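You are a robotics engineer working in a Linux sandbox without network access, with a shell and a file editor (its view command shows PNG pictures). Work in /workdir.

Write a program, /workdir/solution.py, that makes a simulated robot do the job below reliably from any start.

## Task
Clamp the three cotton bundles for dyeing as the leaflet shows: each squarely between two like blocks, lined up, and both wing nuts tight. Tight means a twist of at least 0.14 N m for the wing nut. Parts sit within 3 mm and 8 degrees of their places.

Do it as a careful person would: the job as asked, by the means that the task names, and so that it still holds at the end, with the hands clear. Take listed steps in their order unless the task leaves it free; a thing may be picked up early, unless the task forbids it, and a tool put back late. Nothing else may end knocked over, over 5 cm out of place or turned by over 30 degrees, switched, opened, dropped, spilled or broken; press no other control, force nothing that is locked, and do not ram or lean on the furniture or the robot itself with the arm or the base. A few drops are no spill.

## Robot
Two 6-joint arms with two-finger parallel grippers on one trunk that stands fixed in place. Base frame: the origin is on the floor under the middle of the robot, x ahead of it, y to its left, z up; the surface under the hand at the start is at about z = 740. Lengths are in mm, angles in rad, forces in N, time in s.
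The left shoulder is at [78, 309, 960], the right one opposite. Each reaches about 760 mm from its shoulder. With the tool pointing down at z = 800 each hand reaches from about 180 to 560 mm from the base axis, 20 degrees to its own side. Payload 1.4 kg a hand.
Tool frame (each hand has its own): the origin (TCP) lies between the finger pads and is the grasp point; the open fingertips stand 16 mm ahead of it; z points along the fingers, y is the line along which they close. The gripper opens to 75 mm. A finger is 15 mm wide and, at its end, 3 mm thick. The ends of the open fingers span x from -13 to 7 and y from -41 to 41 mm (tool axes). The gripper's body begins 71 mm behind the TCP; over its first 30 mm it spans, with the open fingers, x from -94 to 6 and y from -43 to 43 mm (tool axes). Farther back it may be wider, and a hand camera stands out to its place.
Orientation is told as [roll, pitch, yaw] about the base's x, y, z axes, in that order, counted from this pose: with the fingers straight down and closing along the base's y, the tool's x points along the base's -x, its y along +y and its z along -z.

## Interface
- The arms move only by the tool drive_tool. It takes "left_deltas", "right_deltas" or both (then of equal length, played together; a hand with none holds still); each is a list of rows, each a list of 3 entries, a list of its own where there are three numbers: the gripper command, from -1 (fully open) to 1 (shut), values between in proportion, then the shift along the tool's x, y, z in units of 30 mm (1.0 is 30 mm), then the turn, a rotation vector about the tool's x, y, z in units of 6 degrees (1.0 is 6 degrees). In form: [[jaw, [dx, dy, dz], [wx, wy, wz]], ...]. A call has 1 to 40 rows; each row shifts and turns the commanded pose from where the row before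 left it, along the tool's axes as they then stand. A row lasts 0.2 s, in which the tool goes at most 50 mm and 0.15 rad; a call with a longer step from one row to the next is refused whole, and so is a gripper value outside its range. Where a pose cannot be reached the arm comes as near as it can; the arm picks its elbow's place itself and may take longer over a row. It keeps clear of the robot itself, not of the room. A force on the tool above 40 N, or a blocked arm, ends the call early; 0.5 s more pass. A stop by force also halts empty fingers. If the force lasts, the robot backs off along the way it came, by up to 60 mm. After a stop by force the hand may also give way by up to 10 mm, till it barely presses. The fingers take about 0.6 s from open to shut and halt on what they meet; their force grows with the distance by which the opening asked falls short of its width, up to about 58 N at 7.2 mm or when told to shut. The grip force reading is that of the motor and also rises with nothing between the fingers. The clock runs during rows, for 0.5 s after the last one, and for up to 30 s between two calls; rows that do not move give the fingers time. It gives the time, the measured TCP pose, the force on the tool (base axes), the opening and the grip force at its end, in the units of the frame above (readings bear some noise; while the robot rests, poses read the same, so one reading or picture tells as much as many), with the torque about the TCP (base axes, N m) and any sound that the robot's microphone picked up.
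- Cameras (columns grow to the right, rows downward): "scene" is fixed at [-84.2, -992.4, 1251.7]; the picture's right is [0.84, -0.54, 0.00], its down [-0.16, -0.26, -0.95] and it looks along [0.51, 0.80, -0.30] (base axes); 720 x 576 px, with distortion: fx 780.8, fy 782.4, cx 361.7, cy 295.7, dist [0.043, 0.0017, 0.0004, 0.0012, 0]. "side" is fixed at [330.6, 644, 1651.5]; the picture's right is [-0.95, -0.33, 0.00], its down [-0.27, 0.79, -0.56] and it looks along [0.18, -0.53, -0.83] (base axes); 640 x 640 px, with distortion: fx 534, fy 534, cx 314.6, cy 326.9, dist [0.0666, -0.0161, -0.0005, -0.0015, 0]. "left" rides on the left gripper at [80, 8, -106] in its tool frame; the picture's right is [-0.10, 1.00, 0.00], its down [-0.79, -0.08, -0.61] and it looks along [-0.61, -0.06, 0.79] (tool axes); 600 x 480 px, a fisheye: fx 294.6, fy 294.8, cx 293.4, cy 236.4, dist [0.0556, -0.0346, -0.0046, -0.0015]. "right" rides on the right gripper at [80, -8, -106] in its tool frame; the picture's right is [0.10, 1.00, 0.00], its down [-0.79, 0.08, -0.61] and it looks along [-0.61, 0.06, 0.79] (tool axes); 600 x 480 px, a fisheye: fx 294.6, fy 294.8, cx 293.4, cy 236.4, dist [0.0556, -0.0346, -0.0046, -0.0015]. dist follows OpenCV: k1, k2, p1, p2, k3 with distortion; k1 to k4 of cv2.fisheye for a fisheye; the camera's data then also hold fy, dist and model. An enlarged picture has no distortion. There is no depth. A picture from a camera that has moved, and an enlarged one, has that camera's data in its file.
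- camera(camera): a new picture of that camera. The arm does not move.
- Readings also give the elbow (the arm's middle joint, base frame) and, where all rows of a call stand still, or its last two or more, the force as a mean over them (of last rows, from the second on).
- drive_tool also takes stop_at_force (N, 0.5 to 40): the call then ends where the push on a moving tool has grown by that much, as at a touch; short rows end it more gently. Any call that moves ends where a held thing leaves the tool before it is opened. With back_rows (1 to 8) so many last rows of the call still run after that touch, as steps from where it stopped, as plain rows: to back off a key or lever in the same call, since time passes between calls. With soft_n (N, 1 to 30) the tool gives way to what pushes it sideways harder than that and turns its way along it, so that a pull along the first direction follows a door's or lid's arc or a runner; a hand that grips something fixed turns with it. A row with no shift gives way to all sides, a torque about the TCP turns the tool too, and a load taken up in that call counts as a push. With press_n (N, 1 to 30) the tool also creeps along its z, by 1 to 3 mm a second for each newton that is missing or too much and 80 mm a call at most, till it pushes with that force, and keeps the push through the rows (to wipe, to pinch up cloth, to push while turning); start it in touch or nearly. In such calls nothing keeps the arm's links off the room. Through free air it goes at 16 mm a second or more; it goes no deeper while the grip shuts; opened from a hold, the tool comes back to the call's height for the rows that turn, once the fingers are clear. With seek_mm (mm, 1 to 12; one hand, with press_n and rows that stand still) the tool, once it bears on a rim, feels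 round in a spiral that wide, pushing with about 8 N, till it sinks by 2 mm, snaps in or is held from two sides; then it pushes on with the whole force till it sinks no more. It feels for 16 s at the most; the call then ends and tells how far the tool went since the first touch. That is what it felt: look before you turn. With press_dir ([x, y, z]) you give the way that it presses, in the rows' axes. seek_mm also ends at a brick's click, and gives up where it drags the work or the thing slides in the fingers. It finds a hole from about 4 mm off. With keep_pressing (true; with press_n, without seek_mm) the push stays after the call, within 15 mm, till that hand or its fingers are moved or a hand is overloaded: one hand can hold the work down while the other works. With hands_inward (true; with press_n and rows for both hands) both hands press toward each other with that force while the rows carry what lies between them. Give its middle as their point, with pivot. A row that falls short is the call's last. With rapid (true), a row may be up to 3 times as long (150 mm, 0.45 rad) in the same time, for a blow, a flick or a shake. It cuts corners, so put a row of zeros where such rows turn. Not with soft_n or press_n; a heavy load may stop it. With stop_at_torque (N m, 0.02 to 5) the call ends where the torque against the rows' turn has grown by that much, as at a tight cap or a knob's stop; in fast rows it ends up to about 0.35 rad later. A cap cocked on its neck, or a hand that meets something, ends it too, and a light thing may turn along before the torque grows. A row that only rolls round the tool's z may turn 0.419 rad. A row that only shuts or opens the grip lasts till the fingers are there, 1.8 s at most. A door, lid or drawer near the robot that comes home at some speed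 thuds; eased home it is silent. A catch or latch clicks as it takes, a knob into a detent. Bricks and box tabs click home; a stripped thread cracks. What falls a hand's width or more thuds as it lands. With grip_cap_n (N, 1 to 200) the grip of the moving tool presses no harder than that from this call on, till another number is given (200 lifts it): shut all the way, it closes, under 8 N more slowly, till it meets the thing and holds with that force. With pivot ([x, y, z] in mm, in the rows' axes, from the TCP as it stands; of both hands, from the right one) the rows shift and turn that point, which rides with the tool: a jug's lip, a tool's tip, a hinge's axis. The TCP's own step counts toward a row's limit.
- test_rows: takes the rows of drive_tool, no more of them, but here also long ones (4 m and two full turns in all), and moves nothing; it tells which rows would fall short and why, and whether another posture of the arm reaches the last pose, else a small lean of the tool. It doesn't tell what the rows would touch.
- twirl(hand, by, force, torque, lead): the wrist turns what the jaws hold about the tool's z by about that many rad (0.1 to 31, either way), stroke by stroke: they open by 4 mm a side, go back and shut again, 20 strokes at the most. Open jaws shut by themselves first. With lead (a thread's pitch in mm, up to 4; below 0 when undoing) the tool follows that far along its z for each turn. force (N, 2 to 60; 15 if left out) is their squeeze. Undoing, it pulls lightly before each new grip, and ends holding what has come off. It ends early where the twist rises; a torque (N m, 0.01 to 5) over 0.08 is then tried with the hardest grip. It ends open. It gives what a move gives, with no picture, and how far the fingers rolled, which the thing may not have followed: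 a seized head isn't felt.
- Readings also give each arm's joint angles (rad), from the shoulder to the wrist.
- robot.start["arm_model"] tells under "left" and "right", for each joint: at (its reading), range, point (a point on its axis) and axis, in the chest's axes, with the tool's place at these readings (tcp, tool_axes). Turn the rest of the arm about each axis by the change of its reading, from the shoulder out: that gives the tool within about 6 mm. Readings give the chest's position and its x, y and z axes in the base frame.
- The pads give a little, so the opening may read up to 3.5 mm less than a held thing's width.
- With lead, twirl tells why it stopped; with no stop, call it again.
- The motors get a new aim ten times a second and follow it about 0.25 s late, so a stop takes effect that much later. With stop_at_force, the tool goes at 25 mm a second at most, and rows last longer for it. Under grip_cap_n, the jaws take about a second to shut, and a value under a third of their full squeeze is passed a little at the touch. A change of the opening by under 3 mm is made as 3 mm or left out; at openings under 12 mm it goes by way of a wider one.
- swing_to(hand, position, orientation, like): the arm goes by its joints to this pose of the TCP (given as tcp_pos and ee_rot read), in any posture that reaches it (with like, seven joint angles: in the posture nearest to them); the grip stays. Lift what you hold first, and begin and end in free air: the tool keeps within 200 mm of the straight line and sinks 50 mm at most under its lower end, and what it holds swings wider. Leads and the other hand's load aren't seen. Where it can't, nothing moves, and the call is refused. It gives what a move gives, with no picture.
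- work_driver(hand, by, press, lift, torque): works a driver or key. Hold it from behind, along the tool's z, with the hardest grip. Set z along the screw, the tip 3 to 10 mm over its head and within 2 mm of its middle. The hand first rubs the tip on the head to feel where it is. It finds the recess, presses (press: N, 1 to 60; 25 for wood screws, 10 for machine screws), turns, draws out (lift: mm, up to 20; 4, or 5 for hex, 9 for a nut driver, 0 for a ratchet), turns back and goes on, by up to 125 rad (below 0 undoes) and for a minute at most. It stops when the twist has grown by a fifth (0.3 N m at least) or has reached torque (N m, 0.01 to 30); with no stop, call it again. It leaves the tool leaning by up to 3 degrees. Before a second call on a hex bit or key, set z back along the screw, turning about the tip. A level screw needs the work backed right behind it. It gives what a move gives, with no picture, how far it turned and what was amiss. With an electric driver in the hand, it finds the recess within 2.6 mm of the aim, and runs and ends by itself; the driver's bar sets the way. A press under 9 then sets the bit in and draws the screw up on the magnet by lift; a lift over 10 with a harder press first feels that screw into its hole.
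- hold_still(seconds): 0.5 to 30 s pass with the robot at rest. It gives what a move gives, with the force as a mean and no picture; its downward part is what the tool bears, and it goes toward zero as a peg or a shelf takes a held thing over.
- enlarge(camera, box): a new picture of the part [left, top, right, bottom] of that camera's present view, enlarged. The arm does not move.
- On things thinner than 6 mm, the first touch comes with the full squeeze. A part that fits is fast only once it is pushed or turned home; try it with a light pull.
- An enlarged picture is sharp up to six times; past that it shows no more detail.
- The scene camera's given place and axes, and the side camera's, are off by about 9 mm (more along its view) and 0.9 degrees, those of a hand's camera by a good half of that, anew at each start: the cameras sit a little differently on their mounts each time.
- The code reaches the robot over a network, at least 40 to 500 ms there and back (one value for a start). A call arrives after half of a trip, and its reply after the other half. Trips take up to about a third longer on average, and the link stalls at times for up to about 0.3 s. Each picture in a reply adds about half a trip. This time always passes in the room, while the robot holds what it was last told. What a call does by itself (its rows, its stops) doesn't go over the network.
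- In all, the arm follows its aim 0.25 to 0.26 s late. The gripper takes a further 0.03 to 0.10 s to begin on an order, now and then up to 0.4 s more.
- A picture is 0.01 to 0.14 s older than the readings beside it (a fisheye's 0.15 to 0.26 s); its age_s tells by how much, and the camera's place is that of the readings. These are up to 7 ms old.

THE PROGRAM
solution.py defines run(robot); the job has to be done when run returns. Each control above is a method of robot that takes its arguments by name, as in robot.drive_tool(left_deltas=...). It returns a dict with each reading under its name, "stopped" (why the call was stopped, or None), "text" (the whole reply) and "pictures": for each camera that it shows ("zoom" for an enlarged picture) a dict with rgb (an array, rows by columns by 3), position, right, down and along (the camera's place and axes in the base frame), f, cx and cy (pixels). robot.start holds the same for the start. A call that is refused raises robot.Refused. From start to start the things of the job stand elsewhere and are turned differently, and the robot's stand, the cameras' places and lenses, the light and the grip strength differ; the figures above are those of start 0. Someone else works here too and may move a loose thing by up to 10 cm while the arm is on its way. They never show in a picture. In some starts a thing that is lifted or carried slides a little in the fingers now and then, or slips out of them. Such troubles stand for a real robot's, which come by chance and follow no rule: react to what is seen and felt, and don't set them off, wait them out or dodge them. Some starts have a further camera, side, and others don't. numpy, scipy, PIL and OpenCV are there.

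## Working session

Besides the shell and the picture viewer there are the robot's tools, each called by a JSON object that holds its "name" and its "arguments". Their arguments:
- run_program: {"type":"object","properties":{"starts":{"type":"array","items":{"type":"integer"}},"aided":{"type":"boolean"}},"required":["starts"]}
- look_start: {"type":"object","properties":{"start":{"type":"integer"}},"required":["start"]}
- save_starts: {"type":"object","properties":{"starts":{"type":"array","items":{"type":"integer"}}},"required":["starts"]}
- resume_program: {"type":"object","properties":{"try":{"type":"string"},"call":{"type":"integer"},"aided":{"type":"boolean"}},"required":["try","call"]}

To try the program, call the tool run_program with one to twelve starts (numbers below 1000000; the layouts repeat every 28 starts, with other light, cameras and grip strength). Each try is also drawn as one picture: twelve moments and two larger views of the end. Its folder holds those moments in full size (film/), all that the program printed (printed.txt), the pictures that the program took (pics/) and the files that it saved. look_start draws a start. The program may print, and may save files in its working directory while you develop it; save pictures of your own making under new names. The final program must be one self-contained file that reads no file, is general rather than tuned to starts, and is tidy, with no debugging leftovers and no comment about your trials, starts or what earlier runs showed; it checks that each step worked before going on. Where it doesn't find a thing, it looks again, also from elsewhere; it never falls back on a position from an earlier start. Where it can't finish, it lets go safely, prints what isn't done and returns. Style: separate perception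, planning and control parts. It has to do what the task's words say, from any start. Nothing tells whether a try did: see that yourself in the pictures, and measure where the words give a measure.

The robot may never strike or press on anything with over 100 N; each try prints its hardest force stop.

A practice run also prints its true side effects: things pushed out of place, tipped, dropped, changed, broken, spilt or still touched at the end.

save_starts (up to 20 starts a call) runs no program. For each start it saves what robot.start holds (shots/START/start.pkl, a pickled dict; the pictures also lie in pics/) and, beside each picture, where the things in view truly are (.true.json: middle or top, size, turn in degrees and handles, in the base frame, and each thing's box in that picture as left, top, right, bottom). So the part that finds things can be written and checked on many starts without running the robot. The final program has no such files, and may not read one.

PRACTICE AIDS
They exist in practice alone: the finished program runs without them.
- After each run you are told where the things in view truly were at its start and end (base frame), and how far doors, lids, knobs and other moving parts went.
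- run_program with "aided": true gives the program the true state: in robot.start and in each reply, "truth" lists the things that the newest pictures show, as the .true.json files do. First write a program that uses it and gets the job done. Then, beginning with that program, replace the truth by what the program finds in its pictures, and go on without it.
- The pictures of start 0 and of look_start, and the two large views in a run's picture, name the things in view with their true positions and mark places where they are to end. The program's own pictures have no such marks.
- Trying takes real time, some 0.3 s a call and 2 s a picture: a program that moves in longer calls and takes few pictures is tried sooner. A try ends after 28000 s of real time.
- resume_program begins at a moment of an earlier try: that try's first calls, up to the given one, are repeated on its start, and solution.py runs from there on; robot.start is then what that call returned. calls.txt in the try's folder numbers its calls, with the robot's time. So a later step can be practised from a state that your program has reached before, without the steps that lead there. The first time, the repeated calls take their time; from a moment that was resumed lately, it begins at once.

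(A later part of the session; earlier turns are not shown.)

View /workdir/m.png

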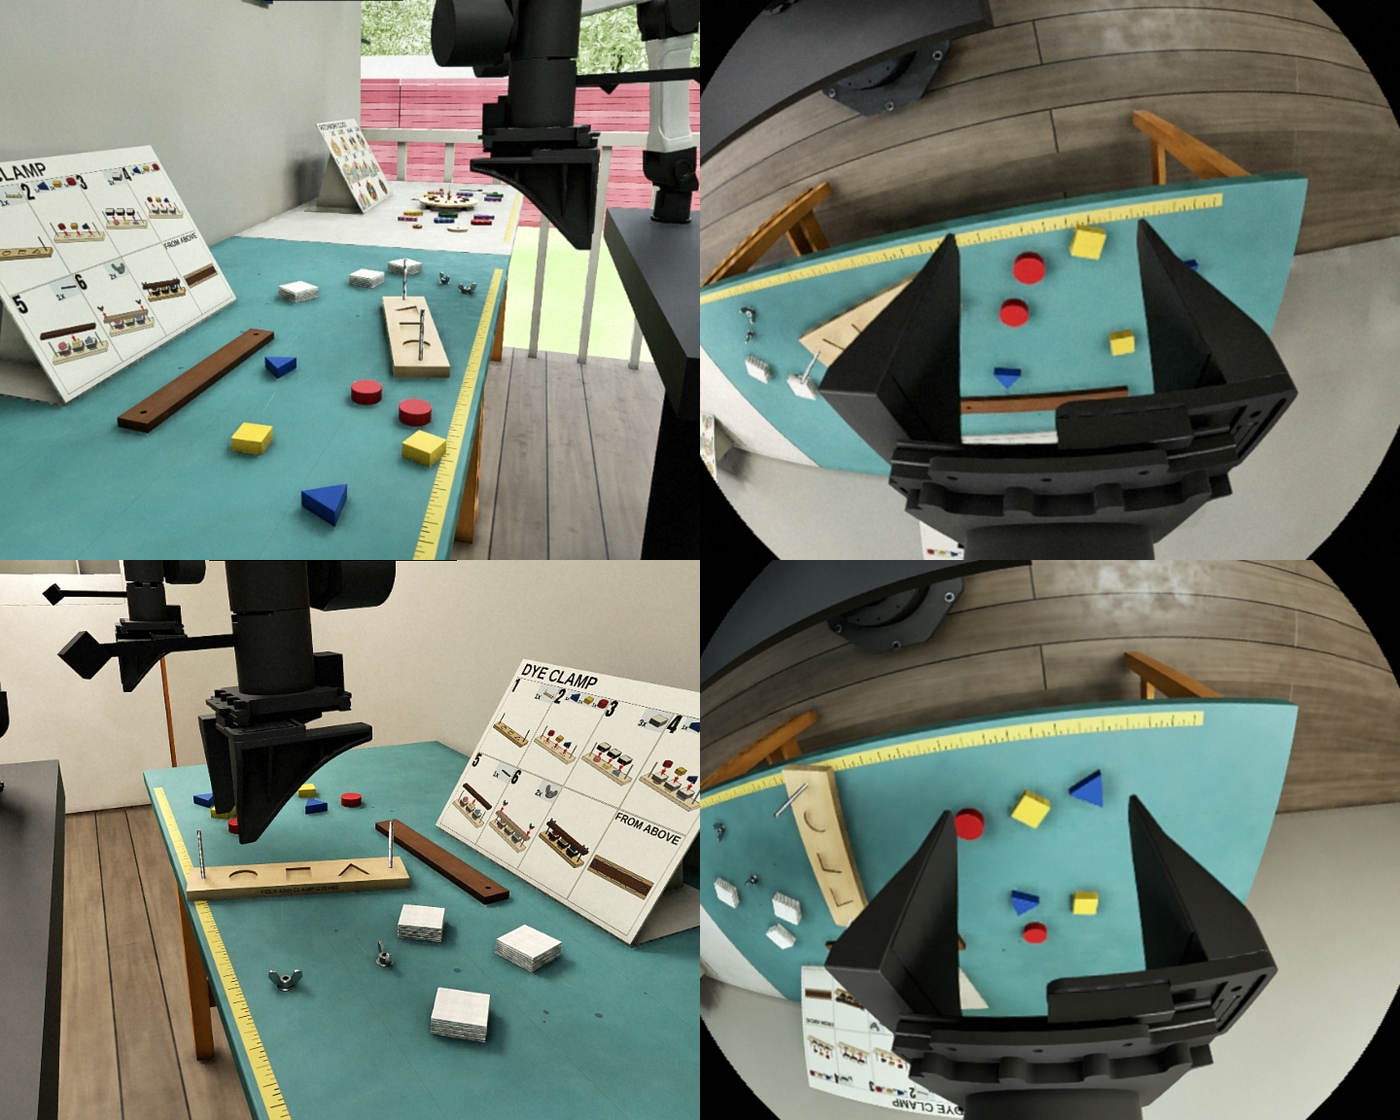

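```bash
cd /workdir/dev && wc -l *.py && cat p0_geometry.py p1_shapes.py p3_arm.py
```

```text
    11 build.py
    40 common.py
    22 e1.py
    34 e2.py
    22 e3.py
    23 e4.py
     4 ed.py
    22 fitview.py
     7 g1.py
    26 g10.py
    42 g11.py
    31 g12.py
    33 g2.py
    21 g3.py
    12 g4.py
    28 g5.py
    32 g6.py
     9 g7.py
     7 g8.py
    40 g9.py
    25 kin.py
    24 lib.py
     2 m_bar.py
    32 m_nut.py
    24 m_nut2.py
    21 m_nut3.py
    14 m_nut4.py
     4 m_nuts.py
     9 m_slab.py
    14 m_track.py
    12 mont.py
   116 p0_geometry.py
   191 p1_shapes.py
   307 p2_vision.py
   243 p3_arm.py
   210 p4_scene.py
   310 p5_plan.py
   113 p6_control.py
   453 p7_job.py
     6 pics.py
    11 t_bars.py
    20 t_barsize.py
    36 t_cam.py
    17 t_draw.py
    13 t_leaf.py
    40 t_plan.py
    43 t_replay.py
    18 t_resid.py
    27 t_size.py
    11 t_stroke.py
    12 t_watch.py
   103 tail.py
    45 v0.py
  2992 total
"""Clamp three cotton bundles between like resist blocks, as the dye clamp's leaflet shows.

The file has five parts: geometry, shapes of the parts, perception, planning and control,
and the job itself.  Lengths are in mm, angles in rad; a pose is a 4 x 4 matrix.
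"""
import contextlib
import functools
import itertools
import math
from dataclasses import dataclass, field

import cv2
import numpy as np
from scipy.ndimage import gaussian_filter1d
from scipy.spatial import ConvexHull
from scipy.spatial.transform import Rotation

# ======================================================================================
# Geometry
# ======================================================================================

TABLE_Z = 740.0
DEG = math.pi / 180
FINGERS_DOWN = np.diag([-1.0, 1.0, -1.0])


def rotation(vector):
    return cv2.Rodrigues(np.asarray(vector, float))[0]


def rotation_vector(matrix):
    return Rotation.from_matrix(matrix).as_rotvec()


def pose(rot=None, position=(0, 0, 0)):
    out = np.eye(4)
    if rot is not None:
        out[:3, :3] = rot
    out[:3, 3] = position
    return out


def shift(x=0.0, y=0.0, z=0.0):
    return pose(None, (x, y, z))


def turn(x=0.0, y=0.0, z=0.0):
    return pose(rotation((x, y, z)))


def level_pose(x, y, z, yaw):
    return pose(rotation((0, 0, yaw)), (x, y, z))


def tool_pose(position, yaw, pitch=0.0):
    """The tool heading along yaw, its fingers raised forward from straight down by pitch."""
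    return pose(rotation((0, 0, yaw)) @ rotation((0, -pitch, 0)) @ FINGERS_DOWN, position)


def inverse(t):
    return pose(t[:3, :3].T, -t[:3, :3].T @ t[:3, 3])


def apply(t, points):
    return np.asarray(points, float) @ t[:3, :3].T + t[:3, 3]


def twist_pose(twist):
    return pose(rotation(twist[3:]), twist[:3])


def twist_between(a, b):
    """The shift and turn, in a's axes, that lead from pose a to pose b."""
    step = inverse(a) @ b
    return np.r_[step[:3, 3], rotation_vector(step[:3, :3])]


def adjoint(t):
    """The matrix that takes a twist in the axes of pose t to the axes in which t is given."""
    out = np.zeros((6, 6))
    out[:3, :3] = out[3:, 3:] = t[:3, :3]
    out[:3, 3:] = np.cross(t[:3, 3], t[:3, :3].T).T
    return out


def blend(a, b, share):
    return a @ twist_pose(twist_between(a, b) * share)


def yaw_of(t):
    return math.atan2(t[1, 0], t[0, 0])


def tilt_of(t):
    return math.acos(min(1.0, abs(t[2, 2])))


def wrap(angle, period=2 * math.pi):
    return (angle + period / 2) % period - period / 2


def heading(yaw):
    return np.array([math.cos(yaw), math.sin(yaw), 0.0])


def length(vector):
    return float(np.linalg.norm(vector))


def nearest(points, others):
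    return float(np.linalg.norm(points[:, None] - others, axis=2).min())


def unit(vectors):
    return vectors / (np.linalg.norm(vectors, axis=-1, keepdims=True) + 1e-12)



# ======================================================================================
# Shapes
# ======================================================================================

class Solid:
    """A convex body with sample points along its edges; a bevel takes so much off the sharp ones."""

    def __init__(self, vertices, spacing=2.5, bevel=0.0):
        self.vertices = np.asarray(vertices, float)
        hull = ConvexHull(self.vertices)
        self.planes = np.unique(hull.equations.round(5), axis=0)
        points, tangents, normals = [], [], []
        for face, (corners, neighbours) in enumerate(zip(hull.simplices, hull.neighbors)):
            for k, other in enumerate(neighbours):
                pair = hull.equations[[face, other], :3]
                if other < face or pair[0] @ pair[1] > 0.99999:
                    continue
                a, b = self.vertices[np.delete(corners, k)]
                count = max(1, round(length(b - a) / spacing))
                points += [a + (b - a) * (i + 0.5) / count for i in range(count)]
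                tangents += [unit(b - a)] * count
                normals += [pair] * count
        self.points, self.tangents, self.normals = map(np.array, (points, tangents, normals))
        self.sharp = (self.normals[:, 0] * self.normals[:, 1]).sum(1) < 0.75
        self.points -= bevel * unit(self.normals.sum(1)) * self.sharp[:, None]

    def keep_edges(self, kept):
        self.points, self.tangents, self.normals, self.sharp = (
            rows[kept] for rows in (self.points, self.tangents, self.normals, self.sharp))

    def distance(self, points):
        """About how far the points lie outside; negative inside."""
        return (points @ self.planes[:, :3].T + self.planes[:, 3]).max(-1)

    def hides(self, eye, points, margin):
        """Which of the lines of sight from the eye to the points pass through the body."""
        at_eye = self.planes[:, :3] @ eye + self.planes[:, 3] - margin
        slope = (points - eye) @ self.planes[:, :3].T
        cross = -at_eye / np.where(np.abs(slope) < 1e-9, 1e-9, slope)
        enter = np.where(slope < 0, cross, 0).max(1)
        leave = np.where(slope >= 0, cross, 1).min(1)
        return enter < np.minimum(leave, 1)


def polygon(corners, radius, centre=(0, 0), phase=0.0):
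    angles = phase + np.arange(corners) * 2 * math.pi / corners
    return np.c_[np.cos(angles), np.sin(angles)] * radius + centre


def circle(radius, centre=(0, 0), corners=32):
    return polygon(corners, radius * (1 + 4 / corners ** 2), centre)


def rectangle(x, y, centre=(0, 0)):
    return np.array([(x, y), (-x, y), (-x, -y), (x, -y)]) / 2 + centre


def triangle(side, centre=(0, 0)):
    return polygon(3, side / math.sqrt(3), centre, math.pi / 2)


def loft(lower, bottom, upper, top, spacing=2.5, bevel=0.0):
    return Solid([(*corner, bottom) for corner in lower] + [(*corner, top) for corner in upper], spacing, bevel)


def prism(outline, bottom, top, spacing=2.5, bevel=0.0):
    return loft(outline, bottom, outline, top, spacing, bevel)


def rim(outline, z, spacing=2.5):
    """Rows of point and tangent along the rim of a recess in an upper face."""
    solid = prism(outline, z - 5, z, spacing)
    return np.c_[solid.points, solid.tangents][solid.points[:, 2] > z - 1e-6]


@dataclass(eq=False)
class Shape:
    """A kind of thing.  A part's origin is the middle of its underside."""
    name: str
    solids: list
    symmetry: float = 2 * math.pi        # the least turn about z that leaves it alike
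    rims: list = field(default_factory=list)
    rods: list = field(default_factory=list)        # upright steel: x, y, bottom, top, radius
    coloured: int = 1                    # so many of the solids have the thing's own colour
    outline_only: bool = False           # the edges between its own faces cannot be made out

    def __post_init__(self):
        self.bodies = self.solids + [prism(circle(r, (x, y), 8), bottom, top) for x, y, bottom, top, r in self.rods]
        self.corners = np.vstack([body.vertices for body in self.bodies])
        self.points = np.vstack([body.points for body in self.bodies])
        self.height = float(self.corners[:, 2].max())
        self.radius = float(np.linalg.norm(self.corners[:, :2], axis=1).max())

    def edges(self, eye):
        """Rows for the edges seen from the eye: point, tangent, way out of the outline, rod's radius."""
        rows = [np.c_[points, np.zeros((len(points), 4))] for points in self.rims]
        for index, solid in enumerate(self.solids):
            facing = np.einsum('nk,nfk->nf', unit(eye - solid.points), solid.normals)
            outline = (facing > 0).sum(1) == 1
            outward = solid.normals.sum(1) * outline[:, None] * (index < self.coloured)
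            seen = outline | (solid.sharp & (facing.min(1) > 0.08) & (not self.outline_only))
            rows.append(np.c_[solid.points, solid.tangents, outward, np.zeros(len(seen))][seen])
        rows = np.vstack(rows)
        if len(self.bodies) > 1:
            rows = rows[~self.hides(eye, rows[:, :3])]
        rods = [(x, y, z, 0, 0, 1, 0, 0, 0, r) for x, y, bottom, top, r in self.rods
                for z in np.arange(bottom + 5, top - 3, 2.0)]
        return np.vstack([rows, np.reshape(rods, (-1, 10))])

    def likenesses(self):
        """Turns about z that leave the shape alike; eighteen for a round one."""
        step = max(self.symmetry, math.pi / 9)
        return [turn(z=k * step) for k in range(round(2 * math.pi / step))]

    def turned_like(self, place, wanted):
        """The shape at this place, under the pose that is turned most nearly like the wanted one."""
        angle = yaw_of(inverse(place) @ wanted)
        return place @ turn(z=angle - wrap(angle, self.symmetry))

    def hides(self, eye, points, margin=-0.2):
        return np.any([body.hides(eye, points, margin) for body in self.bodies], axis=0)

    def distance(self, points):
        return np.min([body.distance(points) for body in self.bodies], axis=0)


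BOARD_TOP, POCKET_FLOOR, STUD_TOP = 16.0, 12.0, 87.5
STUDS = (-130.0, 130.0)
POCKETS = {'round': (-76.0, 0.0), 'square': (0.0, 0.0), 'triangle': (76.0, -4.0)}
WING = [(4.8, 1.15), (12.55, 4.8), (18.0, 11.6), (18.0, 14.6), (14.95, 19.35), (10.05, 18.6), (4.8, 7.85)]
BAR_TOP, THREAD_PITCH = 76.0, 1.0


def stud_end(x):
    """What stands out of the bar."""
    shank = prism(circle(2.85, (x, 0), 20), BAR_TOP, STUD_TOP - 1.8, 1.2)
    shank.keep_edges(np.abs(shank.tangents[:, 2]) > 0.5)
    tip = loft(circle(2.85, (x, 0), 20), STUD_TOP - 1.8, circle(1.95, (x, 0), 20), STUD_TOP)
    tip.keep_edges(tip.points[:, 2] > STUD_TOP - 1.5)
    return [shank, tip]


BASE = Shape(
    'base',
    [prism(rectangle(300, 72), 1, BOARD_TOP, 4)] + stud_end(STUDS[0]) + stud_end(STUDS[1]),
    rims=[rim(circle(19.6, POCKETS['round']), BOARD_TOP),
          rim(rectangle(34.4, 34.4, POCKETS['square']), BOARD_TOP, 3),
          rim(triangle(45.6, POCKETS['triangle']), BOARD_TOP, 3)],
    rods=[(x, 0, BOARD_TOP, BAR_TOP, 2.9) for x in STUDS])
BLOCKS = [Shape('round', [prism(circle(18.85, corners=48), 0, 16, bevel=0.3)], DEG),
          Shape('square', [prism(rectangle(33.6, 33.6), 0, 16, bevel=0.4)], math.pi / 2),
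          Shape('triangle', [prism(triangle(43.3), 0, 16, bevel=0.5)], 2 * math.pi / 3)]
BUNDLE = Shape('bundle', [prism(rectangle(52, 52), 0, 20, bevel=0.5)], math.pi / 2, outline_only=True)
BAR = Shape('bar', [prism(rectangle(300, 40), 0, 12, 3, bevel=0.45)], math.pi,
            [rim(circle(3.7, (x, 0), 20), 12) for x in STUDS])
NUT = Shape(
    'nut',
    [loft(circle(9.5), 1.4, circle(8.85), 2.05, 1.8), loft(circle(6.4, corners=24), 2.1, circle(5.88, corners=24), 10, 1.6)]
    + [Solid([(side * x, y, z) for x, z in WING for y in (-1.55, 1.55)], 1.6) for side in (-1, 1)],
    math.pi, [rim(circle(3.32), 10)], coloured=0)

# Cuts through a finger in the tool's frame: z, back x, front x, thickness.
FINGER = [(16.0, -6.5, 6.5, 2.5), (-12.8, -31.8, 7.8, 6.3), (-51.0, -65.0, 9.0, 21.3)]
FINGER_ROOT = [(-12.8, -38.0, 7.8, 6.3), (-42.0, -96.0, 9.0, 20.0), (-70.0, -96.0, 9.0, 26.0)]
WIDEST_OPENING = 75
PALM = Shape('palm', [prism(rectangle(107, 130, (-42.5, 0)), -102, -58, 12)])
WRIST_AND_CAMERA = [prism(rectangle(90, 80, (-44, 0)), -200, -102, 20), prism(rectangle(30, 46, (86, 0)), -127, -94, 10)]


def finger_solids(opening, cuts, spacing):
    return [Solid([(x, side * (opening / 2 + y), z) for z, back, front, thickness in pair
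                   for x in (back, front) for y in (0, thickness)], spacing)
            for side in (-1, 1) for pair in zip(cuts, cuts[1:])]


@functools.lru_cache(maxsize=None)
def finger_shape(opening):
    """Both fingers as the hand's camera sees them, in the tool's frame."""
    solids = finger_solids(opening, FINGER, 2.5)
    for solid in solids:
        solid.keep_edges(np.abs(solid.points[:, 2] - FINGER[1][0]) > 0.1)
    return Shape('finger', solids, coloured=len(solids), outline_only=True)


@functools.lru_cache(maxsize=None)
def gripper_shape(opening):
    """The room that the whole hand takes, in the tool's frame."""
    fingers = finger_solids(opening, FINGER[:2], 7) + finger_solids(opening, FINGER_ROOT, 14)
    return Shape('gripper', fingers + PALM.solids + WRIST_AND_CAMERA)


# ======================================================================================
# Perception: one estimate of the arms' errors and the parts' places
# ======================================================================================

UNKNOWNS = 132


class Estimate:
    """A Kalman filter over everything that the pictures tell about."""

    def __init__(self):
        self.covariance = np.zeros((UNKNOWNS, UNKNOWNS))
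        self.unknowns = []

    def doubt(self, uncertain):
        return uncertain.slope @ self.covariance @ uncertain.slope.T + np.diag(np.square([0.1] * 3 + [0.001] * 3))

    def weigh(self, uncertain, fit):
        """The correction of all unknowns that a fit of this pose asks for, its gain, and its surprise."""
        doubt = self.doubt(uncertain)
        axes = np.kron(np.eye(2), uncertain.value[:3, :3].T @ fit.place[:3, :3])
        information = axes @ fit.information @ axes.T
        damping = np.linalg.inv(np.eye(6) + information @ doubt)
        force = damping @ (information @ twist_between(uncertain.value, fit.place) + axes @ fit.pull)
        spread = self.covariance @ uncertain.slope.T
        return spread @ force, spread @ damping @ information @ spread.T, math.sqrt(abs(force @ doubt @ force))

    def absorb(self, uncertain, fit):
        correction, gain, _ = self.weigh(uncertain, fit)
        self.covariance -= (gain + gain.T) / 2
        for unknown in self.unknowns:
            unknown.correct(correction[unknown.rows])


class Uncertain:
    """A pose, and how a small twist of it depends on the estimate's unknowns."""

    def __init__(self, value, rows=slice(0, 0), slope=0.0):
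        self.value = value
        self.slope = np.zeros((6, UNKNOWNS))
        self.slope[:, rows] = slope

    def __matmul__(self, other):
        return Uncertain(self.value @ other.value, slice(None), adjoint(inverse(other.value)) @ self.slope + other.slope)

    def inverse(self):
        return Uncertain(inverse(self.value), slice(None), -adjoint(self.value) @ self.slope)


class Unknown:
    """A pose or a list of numbers in the estimate; a spread is a list of standard deviations."""

    def __init__(self, estimate, value, spread):
        first = estimate.unknowns[-1].rows.stop if estimate.unknowns else 0
        self.rows = slice(first, first + len(spread))
        self.covariance = estimate.covariance
        self.value = value
        self.loosen(spread)
        estimate.unknowns.append(self)

    def loosen(self, spread, kept=1.0):
        self.covariance[self.rows] *= kept
        self.covariance[:, self.rows] *= kept
        self.covariance[self.rows, self.rows] += np.diag(np.square(spread))

    def reset(self, value, spread):
        self.value = value
        self.loosen(spread, kept=0.0)

    def correct(self, step):
        self.value = self.value + step if self.value.ndim == 1 else self.value @ twist_pose(step)

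    def uncertain(self):
        return Uncertain(self.value, self.rows, np.eye(6))


def spread(sideways, up, tilt, yaw):
    """Standard deviations of a twist, from millimetres and degrees."""
    return np.array([sideways, sideways, up, tilt * DEG, tilt * DEG, yaw * DEG])


SHOULDER_OUT, UPPER_ARM, FOREARM, WRIST_LINK = 20.0, 264.0, 252.2, 74.0
WRIST_IN_TOOL = np.array([-44.0, 0.0, -166.3])
JOINT_RANGES = np.array([(-1.6, 1.6), (-1.2, 1.9), (0.36, 2.65), (-1.1, 1.70), (-1.35, 1.35), (-1.98, 1.98)])
HAND_OUTPOSTS = [(80, 0, -106), (0, 25, -85), (0, -25, -85), (-70, 25, -85), (-70, -25, -85)]
PLATFORM_CORNER = (196, 450, 862)
ARM_ERRORS = np.r_[np.array([0.6, 1.0, 1.0, 4.0, 4.0, 6.0, 1.0, 1.0, 1.0, 0.25, 0.7, 0.25]) * DEG, 20, 20, 20]
DRIFT = spread(1.4, 1.0, 0.3, 0.25)


class Arm:
    """An arm's readings, and how its true pose differs from them.

    The joints are: azimuth, upper arm from upright, bend of elbow, bend of wrist, lean, roll.
    The errors are an offset for each, six terms of sag and a shift of the whole arm; what they
    leave out is the drift, which holds only near the pose at which it was seen.
    """

    def __init__(self, name, estimate, reply):
        self.name = name
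        self.side = 1 if name == 'left' else -1
        self.root = np.array([60.0, 300.0 * self.side, 960.0])
        self.errors = Unknown(estimate, np.zeros(len(ARM_ERRORS)), ARM_ERRORS)
        self.drift = Unknown(estimate, np.eye(4), DRIFT)
        self.mount = Unknown(estimate, np.eye(4), spread(4, 6, 0.5, 0.5))
        self.calibrated = False
        self.read = None
        self.note(reply)
        self.fisheye = View(reply['pictures'][name])
        self.lens = inverse(self.read) @ self.fisheye.pose
        usual = tool_pose(self.point(0.0, 420, 820), 0.0, 0.15)
        position_is_about_right = Fit(usual, 1.0, 1.0, np.diag([1 / 5 ** 2] * 3 + [0] * 3), np.zeros(6))
        estimate.absorb(self.uncertain(usual), position_is_about_right)

    def note(self, reply):
        turned = Rotation.from_euler('xyz', reply[self.name + '_ee_rot']).as_matrix()
        read = pose(turned @ FINGERS_DOWN, reply[self.name + '_tcp_pos'])
        self.opening = reply[self.name + '_grip_width']
        if self.read is not None:
            step = twist_between(self.read, read)
            kept = math.exp(-(length(step[:3]) + 150 * length(step[3:])) / 150)
            self.drift.value = blend(np.eye(4), self.drift.value, kept)
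            self.drift.loosen(DRIFT * math.sqrt(1 - kept ** 2), kept)
        self.read = read

    def point(self, azimuth, radius, z):
        return np.r_[(self.root + radius * heading(azimuth))[:2], z]

    def polar(self, point):
        x, y = point[:2] - self.root[:2]
        return math.atan2(y, x), math.hypot(x, y)

    def joints(self, tool):
        """The joint angles for a pose; beyond the arm's length, those of the stretched arm."""
        x, y, z = apply(tool, WRIST_IN_TOOL) - self.root
        azimuth = math.atan2(y, x)
        local = rotation((0, 0, -azimuth)) @ tool[:3, :3]
        lean = math.asin(max(-1.0, min(1.0, local[1, 2])))
        slope = math.atan2(local[0, 2], local[2, 2]) % (2 * math.pi)
        roll = math.atan2(-local[1, 0], local[1, 1])
        out = math.hypot(x, y) - SHOULDER_OUT - WRIST_LINK * math.sin(slope)
        up = z - WRIST_LINK * math.cos(slope)
        cosine = (out * out + up * up - UPPER_ARM ** 2 - FOREARM ** 2) / (2 * UPPER_ARM * FOREARM)
        elbow = math.acos(max(-1.0, min(1.0, cosine)))
        upper = math.atan2(out, up) - math.atan2(FOREARM * math.sin(elbow), UPPER_ARM + FOREARM * math.cos(elbow))
        return np.array([azimuth, upper, elbow, slope - upper - elbow, lean, roll])

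    def forward(self, joints):
        azimuth, upper, elbow, wrist, lean, roll = joints
        slopes = np.cumsum([upper, elbow, wrist])
        links = np.array([UPPER_ARM, FOREARM, WRIST_LINK])
        centre = self.point(azimuth, SHOULDER_OUT + links @ np.sin(slopes), self.root[2] + links @ np.cos(slopes))
        turned = Rotation.from_euler('ZYX', (azimuth, slopes[2], -lean)).as_matrix() @ rotation((0, 0, -roll))
        return pose(turned, centre - turned @ WRIST_IN_TOOL)

    def skeleton(self, tool):
        """Points along the middle of the arm, from the shoulder to the palm and out to the camera."""
        azimuth, upper, elbow = self.joints(tool)[:3]
        knots = [self.point(azimuth, SHOULDER_OUT, self.root[2])]
        for link, slope in ((UPPER_ARM, upper), (FOREARM, upper + elbow)):
            knots.append(knots[-1] + link * (math.sin(slope) * heading(azimuth) + (0, 0, math.cos(slope))))
        knots += list(apply(tool, [WRIST_IN_TOOL, (-44, 0, -80), (60, 0, -106)]))
        return np.vstack([np.linspace(a, b, 5) for a, b in zip(knots, knots[1:])])

    def true_pose(self, read, errors=None):
        errors = self.errors.value if errors is None else errors
        joints = self.joints(read)
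        upper, forearm, hand = np.cumsum(joints[1:4])
        sag = errors[6:12] * np.sin([upper, forearm, hand, joints[5] + math.pi / 2, joints[4], joints[5]])
        bent = joints + errors[:6] + (0, sag[0], sag[1], sag[2] + sag[3], sag[4] + sag[5], 0)
        return shift(*errors[12:]) @ self.forward(bent) @ inverse(self.forward(joints)) @ read

    def reading_for(self, tool, rounds=3):
        """What the arm must read for the tool to truly stand at this pose."""
        read = tool
        for _ in range(rounds):
            read = read @ inverse(self.true_pose(read) @ self.drift.value) @ tool
        return read

    def slack(self, tool):
        """How far the joints stay inside their ranges at this pose; below zero it is out of reach."""
        joints = self.joints(self.reading_for(tool, rounds=1))
        return float(np.minimum(joints - JOINT_RANGES[:, 0], JOINT_RANGES[:, 1] - joints).min())

    def meets_body(self, tool):
        """Whether the camera or the hand would come too near the robot's platform or the arm's own foot."""
        outposts = apply(self.reading_for(tool, rounds=1), HAND_OUTPOSTS)
        return bool((np.abs(outposts) < PLATFORM_CORNER).all(1).any()) or self.polar(outposts[0])[1] < 105

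    @property
    def pose(self):
        return self.true_pose(self.read) @ self.drift.value

    def uncertain(self, read=None):
        read = self.read if read is None else read
        tool = self.true_pose(read)
        slope = [twist_between(tool, self.true_pose(read, self.errors.value + 1e-4 * step)) / 1e-4
                 for step in np.eye(len(ARM_ERRORS))]
        return Uncertain(tool, self.errors.rows, np.transpose(slope)) @ self.drift.uncertain()

    def camera_in_tool(self):
        return Uncertain(self.lens) @ self.mount.uncertain()


ON_TABLE = spread(1000, 0.3, 0.3, 60)
NUDGED = spread(2.5, 0.3, 0.3, 4)
IN_FINGERS = spread(2.5, 2.0, 3, 3)
BAR_IN_FINGERS = np.array([2.5, 0.2, 2.0, 0.3 * DEG, 3 * DEG, 0.15 * DEG])


class Part:
    """A thing of the job.  Its holder is None for the table, else the base or an arm."""

    def __init__(self, shape, estimate):
        self.shape = shape
        self.local = Unknown(estimate, np.eye(4), ON_TABLE)
        self.holder = None
        self.found = False

    def put(self, holder, place, doubt):
        """From now on the part moves with this holder; `place` is its pose in the room."""
        self.holder = holder
        self.local.reset(place if holder is None else inverse(holder.pose) @ place,
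                         np.r_[doubt[:5], min(doubt[5], self.shape.symmetry / 4)])

    def play(self):
        """How the part may shift on its holder."""
        if self.holder is None:
            return NUDGED
        return BAR_IN_FINGERS if self.shape is BAR else IN_FINGERS

    @property
    def pose(self):
        return self.local.value if self.holder is None else self.holder.pose @ self.local.value

    @property
    def position(self):
        return self.pose[:3, 3]

    def uncertain(self):
        return self.local.uncertain() if self.holder is None else self.holder.uncertain() @ self.local.uncertain()
```

```bash
cd /workdir/dev && cat p5_plan.py
```

```text
# ======================================================================================
# Planning
# ======================================================================================

@dataclass
class Grip:
    """How a kind of part is held."""
    width: float
    force: float
    tip_height: float                    # of the fingertips over the part's underside
    yaw: float = 0.0                     # of the tool in the part's frame
    across: float = 0.0                  # from the part's origin to the middle between the jaws
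    pitch: float = 14 * DEG              # the one that suits best

    @property
    def opening(self):
        return min(WIDEST_OPENING, round(self.width + 22))

    @property
    def release(self):
        return round(self.width + 12)


GRIPS = {'round': Grip(38, 30, 7.0), 'square': Grip(33.6, 30, 7.0), 'triangle': Grip(37.5, 30, 7.0, across=6.25),
         'bundle': Grip(52, 15, 4.5), 'bar': Grip(40, 55, 3.0, pitch=3 * DEG), 'nut': Grip(36, 200, 6.0, yaw=math.pi / 2)}
STUD_GRIP = Grip(6, 55, 50)
PITCHES = np.array([14, 3, 24, -8, 33, 41, 46]) * DEG
FINE_PITCHES = PITCHES[:4]
PAD_MIDDLE, FINGERTIP = (-1.0, 0.0, 11.0), [(6.5, 0.0, 16.0), (-6.5, 0.0, 16.0)]
LOOK_HEIGHT = 45.0
EASY_REACH = 475.0
IMPOSSIBLE = 100.0
STROKE_END = 90 * DEG                    # of the hand, to either side of the arm's direction


def grasp_pose(grip, pitch, flip=0.0):
    """The tool's pose in the frame of a part that it grips."""
    tool = tool_pose((0, 0, 0), 0.0, pitch)
    tool[:3, 3] = -apply(tool, PAD_MIDDLE)[0], 0, grip.tip_height - apply(tool, FINGERTIP)[:, 2].min()
    return shift(y=grip.across) @ turn(z=grip.yaw + flip) @ tool


def squared_in_jaws(held):
    """The pose in the tool's frame that a part takes when the jaws shut on its flat y faces."""
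    across = np.array([0.0, math.copysign(1, held[1, 1]), 0.0])
    return pose(rotation(np.cross(held[:3, 1], across)) @ held[:3, :3], held[:3, 3] * (1, 0, 1))


def tool_yaw(tool):
    return math.atan2(-tool[0, 1], tool[1, 1])


def gap(shape, place, part, floor=0.0):
    """About the least distance, up to 40 mm, from a shape at a pose to what of a part rises above the floor."""
    bodies = [body for body in part.shape.bodies if part.position[2] + body.vertices[:, 2].max() > floor]
    points = apply(inverse(part.pose) @ place, shape.points)
    points = points[(points[:, 2] < part.shape.height + 40) & (np.hypot(*points[:, :2].T) < part.shape.radius + 60)]
    if not len(points) or not bodies:
        return 40.0
    edges = apply(inverse(place) @ part.pose, np.vstack([body.points for body in bodies]))
    return float(min(*(body.distance(points).min() for body in bodies), shape.distance(edges).min(), 40.0))


@dataclass
class Move:
    """An arm that takes a part by a grasp, and the pose to which it is to bring the part."""
    cost: float
    arm: Arm
    grasp: np.ndarray
    goal: np.ndarray


def easiest(moves):
    return min((move for move in moves if move.cost < IMPOSSIBLE), key=lambda move: move.cost, default=None)


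class Planner:
    """Chooses arms, grasps, places and paths from what the scene knows."""

    def __init__(self, scene):
        self.scene = scene

    def clearance(self, shape, place, *ignored, floor=0.0):
        return min((gap(shape, place, part, floor) for part in self.scene.standing(*ignored)), default=40.0)

    # ---------------------------------------------------------------- paths

    @staticmethod
    def within_reach(arm, tool):
        """The pose, drawn in or raised forward as far as the elbow and the wrist need it."""
        for _ in range(40):
            elbow, wrist = arm.joints(arm.reading_for(tool, rounds=1))[2:4]
            azimuth = arm.polar(tool[:3, 3])[0]
            if elbow < JOINT_RANGES[2, 0] - 0.03:
                tool = shift(*-4 * heading(azimuth)) @ tool
            elif wrist > JOINT_RANGES[3, 1]:
                tool = pose(rotation(1.5 * DEG * heading(azimuth - math.pi / 2)) @ tool[:3, :3], tool[:3, 3])
            else:
                break
        return tool

    def sweep(self, arm, start, end):
        """Poses from start to end, round the arm's root and the way that the wrist can turn."""
        def unfold(tool):
            azimuth, radius = arm.polar(tool[:3, 3])
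            yaw = azimuth + wrap(tool_yaw(tool) - azimuth)
            return np.array([azimuth, radius, tool[2, 3], yaw]), turn(z=-yaw) @ pose(tool[:3, :3])

        (first, first_lean), (last, last_lean) = unfold(start), unfold(end)
        count = 1 + int(max(length(end[:3, 3] - start[:3, 3]) / 30, abs(last[3] - first[3]) / 0.25))
        poses = []
        for share in np.linspace(0, 1, count + 1):
            azimuth, radius, z, yaw = first + (last - first) * share
            tool = level_pose(*arm.point(azimuth, radius, z), yaw) @ blend(first_lean, last_lean, share)
            poses.append(self.within_reach(arm, tool))
        return poses

    def route(self, arm, goal):
        """Up, across and down to the goal, no higher than is needed to pass well clear of things."""
        start = arm.pose
        bodies = [(gripper_shape(5 * math.ceil(arm.opening / 5)), np.eye(4))]
        bodies += [(part.shape, part.local.value) for part in self.scene.parts if part.holder is arm]
        for height in TABLE_Z + np.array([40, 65, 90, 115, 135, 160]):
            path = self.sweep(arm, *(shift(z=max(0, height - tool[2, 3])) @ tool for tool in (start, goal)))
            if all(self.clearance(shape, tool @ local) > 14 for tool in path for shape, local in bodies) \
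                    and not any(map(arm.meets_body, path)):
                break
        return path

    @staticmethod
    def facing(arm, position, target):
        """The tool's pose at a position from which its camera has the target in the free part of its picture."""
        yaw, pitch = math.atan2(*(target - position)[1::-1]), 0.0
        for _ in range(3):
            sight = target - apply(tool_pose(position, yaw, pitch), arm.lens[:3, 3])
            pitch = math.atan2(length(sight[:2]), -sight[2]) - 17 * DEG
        return tool_pose(position, yaw, pitch)

    def watch_poses(self, watcher, worker, tool):
        """Two poses from which the watcher together best sees the bar's ends past the worker at this pose."""
        base = self.scene.base.pose
        middle = apply(base, (0, 0, 60))
        ends = apply(base, [(x, 0, z) for x in STUDS for z in (BOARD_TOP + 10, STUD_TOP + 15)])
        busy, gripper, back = worker.skeleton(tool), gripper_shape(40), inverse(tool)

        def keeps_off(watching):
            return nearest(np.vstack([watcher.skeleton(watching), watching[:3, 3]]), np.vstack([busy, ends])) > 150

        poses, gains = [], []
        for offset, radius, z in itertools.product(range(-60, 31, 10), range(240, 600, 50), range(900, 1110, 40)):
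            position = watcher.point(watcher.polar(middle)[0] - offset * DEG * watcher.side, radius, z)
            watching = self.facing(watcher, position, middle)
            if not 230 < position[0] < 560 or watcher.slack(watching) < 0.05 or watcher.meets_body(watching) \
                    or not keeps_off(watching):
                continue
            eye = apply(watching, watcher.lens[:3, 3])
            free = ~gripper.hides(apply(back, eye), apply(back, ends), 12.0)
            free &= [nearest(np.linspace(eye, end, 20), busy[:15]) > 60 for end in ends]
            sights = ends[1::2] - eye
            worth = (0.1 + 0.9 * free.reshape(2, 2).all(1)) * (400 / np.linalg.norm(sights, axis=1)) ** 2
            worth *= ramp(unit(eye - middle)[2], 0.2, 0.45)
            poses.append(watching)
            gains.append([w * (np.eye(3) - np.outer(s, s)) for w, s in zip(worth, unit(sights))])
        gains = np.array(gains)
        doubts = np.trace(np.linalg.inv(gains[:, None] + gains + 0.05 * np.eye(3)), axis1=3, axis2=4).sum(2)
        for pair in np.transpose(np.unravel_index(np.argsort(doubts, axis=None), doubts.shape)):
            if all(map(keeps_off, self.sweep(watcher, *(poses[k] for k in pair)))):
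                return [poses[k] for k in pair]

    # ---------------------------------------------------------------- grasps

    def strain(self, arm, tool, opening, *ignored):
        """How awkward it is to work at this pose of the tool; at least IMPOSSIBLE where it cannot be done."""
        slack = min(arm.slack(tool), arm.slack(shift(z=30) @ tool) + 0.02)
        gripper = gripper_shape(opening)
        heights = apply(tool, gripper.corners)[:, 2]
        if slack < 0 or heights[gripper.corners[:, 2] < -20].min() < TABLE_Z + 7 or arm.meets_body(tool):
            return IMPOSSIBLE * (2 + abs(slack))
        clearance = self.clearance(gripper, tool, *ignored, floor=heights.min() - 1.0)
        if clearance < 2.5:
            return IMPOSSIBLE + 2.5 - clearance
        return 4 * max(0.0, 0.2 - slack) + max(0.0, 1 - clearance / 12) + 0.15 * abs(arm.joints(tool)[5])

    def best_turn(self, arm, part, place, grasp, opening=None):
        """The least strain of holding the part at a place by this grasp, and the place turned to suit."""
        opening = opening or GRIPS[part.shape.name].release
        turned = [place @ like for like in part.shape.likenesses()]
        return min(((self.strain(arm, each @ grasp, opening, part), each) for each in turned),
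                   key=lambda option: option[0])

    def pickups(self, part, pitches, offsets=(0,)):
        """For each arm and way to hold the part: its cost, the arm and the grasp."""
        grip = GRIPS[part.shape.name]
        flips = (0.0, math.pi) if grip.across else (0.0,)
        for arm, pitch, flip, offset in itertools.product(self.scene.arms, pitches, flips, offsets):
            if arm.polar(part.position)[1] < 720 + abs(offset):
                grasp = shift(offset) @ grasp_pose(grip, pitch, flip)
                strain, turned = self.best_turn(arm, part, part.pose, grasp, grip.opening)
                if strain < IMPOSSIBLE:
                    cost = strain + 2.5 * abs(pitch - grip.pitch) + abs(offset) / 60
                    yield cost, arm, inverse(part.pose) @ turned @ grasp

    def direct(self, part, goal):
        """The easiest way to take the part to the goal in one go, or None."""
        def at_goal(arm, grasp):
            if part.shape is NUT:
                return self.stroke_strain(arm, part, goal, grasp)
            return self.best_turn(arm, part, goal, grasp)[0]

        return easiest(Move(cost + at_goal(arm, grasp), arm, grasp, goal) for cost, arm, grasp
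                       in self.pickups(part, FINE_PITCHES, (0, -30, 30) if part.shape is BAR else (0,)))

    @staticmethod
    def stroke_room(arm, tool):
        """How far the hand may still turn clockwise."""
        return wrap(tool_yaw(tool) - arm.polar(tool[:3, 3])[0]) + STROKE_END

    def stroke_start(self, arm, place, grasp):
        """The tool's pose at which it grips a nut for the longest stroke."""
        tools = [place @ like @ grasp for like in NUT.likenesses()]
        return min(tools, key=lambda tool: abs(self.stroke_room(arm, tool) - STROKE_END - 15 * DEG))

    def stroke_strain(self, arm, nut, place, grasp):
        """The strain of turning a nut at this place through whole strokes."""
        middle = arm.polar(place[:3, 3])[0] - tool_yaw(place @ grasp)
        return max(self.strain(arm, place @ turn(z=middle + angle) @ grasp, GRIPS['nut'].release, nut)
                   for angle in (-STROKE_END, 0, STROKE_END))

    def turning(self, nut):
        """The easiest arm and grasp by which to turn a nut that is on its stud, or None."""
        grip = GRIPS['nut']
        grasps = [(2.5 * abs(pitch - grip.pitch), grasp_pose(grip, pitch)) for pitch in FINE_PITCHES]
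        return easiest(Move(cost + self.stroke_strain(arm, nut, nut.pose, grasp), arm, grasp, nut.pose)
                       for arm in self.scene.arms for cost, grasp in grasps)

    def free_spots(self, part, kept_free=()):
        """Points on the table with room for the part, each with how much room there is."""
        grid = np.array([(x, y, TABLE_Z + 5) for x in range(240, 620, 20) for y in range(-640, 660, 20)], float)
        room = np.array([self.scene.room_on_table(point) for point in grid]) - 12
        for shape, place in [(other.shape, other.pose) for other in self.scene.standing(part)] + list(kept_free):
            room = np.minimum(room, shape.solids[0].distance(apply(inverse(place), grid)))
        room -= part.shape.radius
        return zip(grid[room > 12] - (0, 0, 5), room[room > 12])

    def relay(self, part, receiver, kept_free=()):
        """A move that sets the part down on the table where the receiving arm gets at it well, or None."""
        pickups = sorted(self.pickups(part, PITCHES), key=lambda pickup: pickup[0])
        spots, moves = list(self.free_spots(part, kept_free)), []
        for arm in {pickup[1] for pickup in pickups}:
            def awkwardness(spot):
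                point, room = spot
                return (max(0, abs(receiver.polar(point)[1] - 370) - 80) / 25 + max(0, arm.polar(point)[1] - 480) / 80
                        + max(0, 50 - room) / 15 + length(point - part.position) / 400)

            for spot in sorted(spots, key=awkwardness)[:8]:
                azimuths = [each.polar(spot[0])[0] for each in (arm, receiver)]
                goal = level_pose(*spot[0], np.mean(azimuths) - GRIPS[part.shape.name].yaw)
                moves += [Move(cost + awkwardness(spot) + self.best_turn(arm, part, goal, grasp)[0], arm, grasp, goal)
                          for cost, _, grasp in [pickup for pickup in pickups if pickup[1] is arm][:4]]
        return easiest(moves)

    # ---------------------------------------------------------------- the base

    @staticmethod
    def stretch(arm, base_pose):
        """By how much the studs lie outside the ring in which the arm works at ease."""
        radii = [arm.polar(apply(base_pose, (x, 0, 0)))[1] for x in (*STUDS, 0)]
        return max(max(radii) - EASY_REACH, 260 - min(radii))

    def builder(self):
        """The arm that reaches the base best."""
        return min(self.scene.arms, key=lambda arm: self.stretch(arm, self.scene.base.pose))

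    def base_move(self):
        """Where to slide the base so that one arm reaches both studs: the path, and the parts in its way."""
        base, best = self.scene.base, (math.inf, None, [])
        steps = range(-200, 201, 20)
        goals = [level_pose(*base.position + (x, y, 0), yaw_of(base.pose) + yaw * DEG)
                 for x in steps for y in steps for yaw in (0, -12, 12, -25, 25, -40, 40)]
        options = []
        for goal in goals:
            stretch = min(self.stretch(arm, goal) for arm in self.scene.arms)
            if stretch < -8:
                ends = apply(goal, [(x, 0, 0) for x in STUDS]) - apply(base.pose, [(x, 0, 0) for x in STUDS])
                twist = abs(wrap(yaw_of(goal) - yaw_of(base.pose)))
                options.append((np.linalg.norm(ends, axis=1).mean() + 100 * twist + 2 * max(0, stretch + 25), goal))
        for cost, goal in sorted(options, key=lambda option: option[0]):
            if cost > best[0]:
                break
            if min(self.scene.room_on_table(corner) for corner in apply(goal, BASE.solids[0].vertices)) < 15:
                continue
            path = [blend(base.pose, goal, share) for share in np.linspace(0, 1, 6)[1:]]
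            gaps = {part: [BASE.solids[0].distance(apply(inverse(place) @ part.pose, part.shape.corners)).min()
                           for place in path] for part in self.scene.standing(base) if part.holder is None}
            in_way = [part for part in gaps if min(gaps[part]) < 10 or gaps[part][-1] < 22]
            cost += sum(1000 if part.shape is BAR else 90 for part in in_way)
            best = min(best, (cost, path, in_way), key=lambda option: option[0])
        return best[1:]

    def stud_grasp(self, path):
        """The easiest arm and grasp by which to slide the base along the path, or None."""
        base, moves = self.scene.base, []
        for arm, x, pitch, yaw in itertools.product(self.scene.arms, STUDS, PITCHES[:5], np.arange(0, 360, 20) * DEG):
            grasp = shift(x) @ turn(z=yaw) @ grasp_pose(STUD_GRIP, pitch)
            cost = sum(self.strain(arm, place @ grasp, 40, base) for place in (base.pose, path[-1]))
            travel = length((path[-1] @ grasp - base.pose @ grasp)[:3, 3])
            moves.append(Move(cost + abs(pitch) - travel / 30, arm, grasp, path[-1]))
        return easiest(moves)
```

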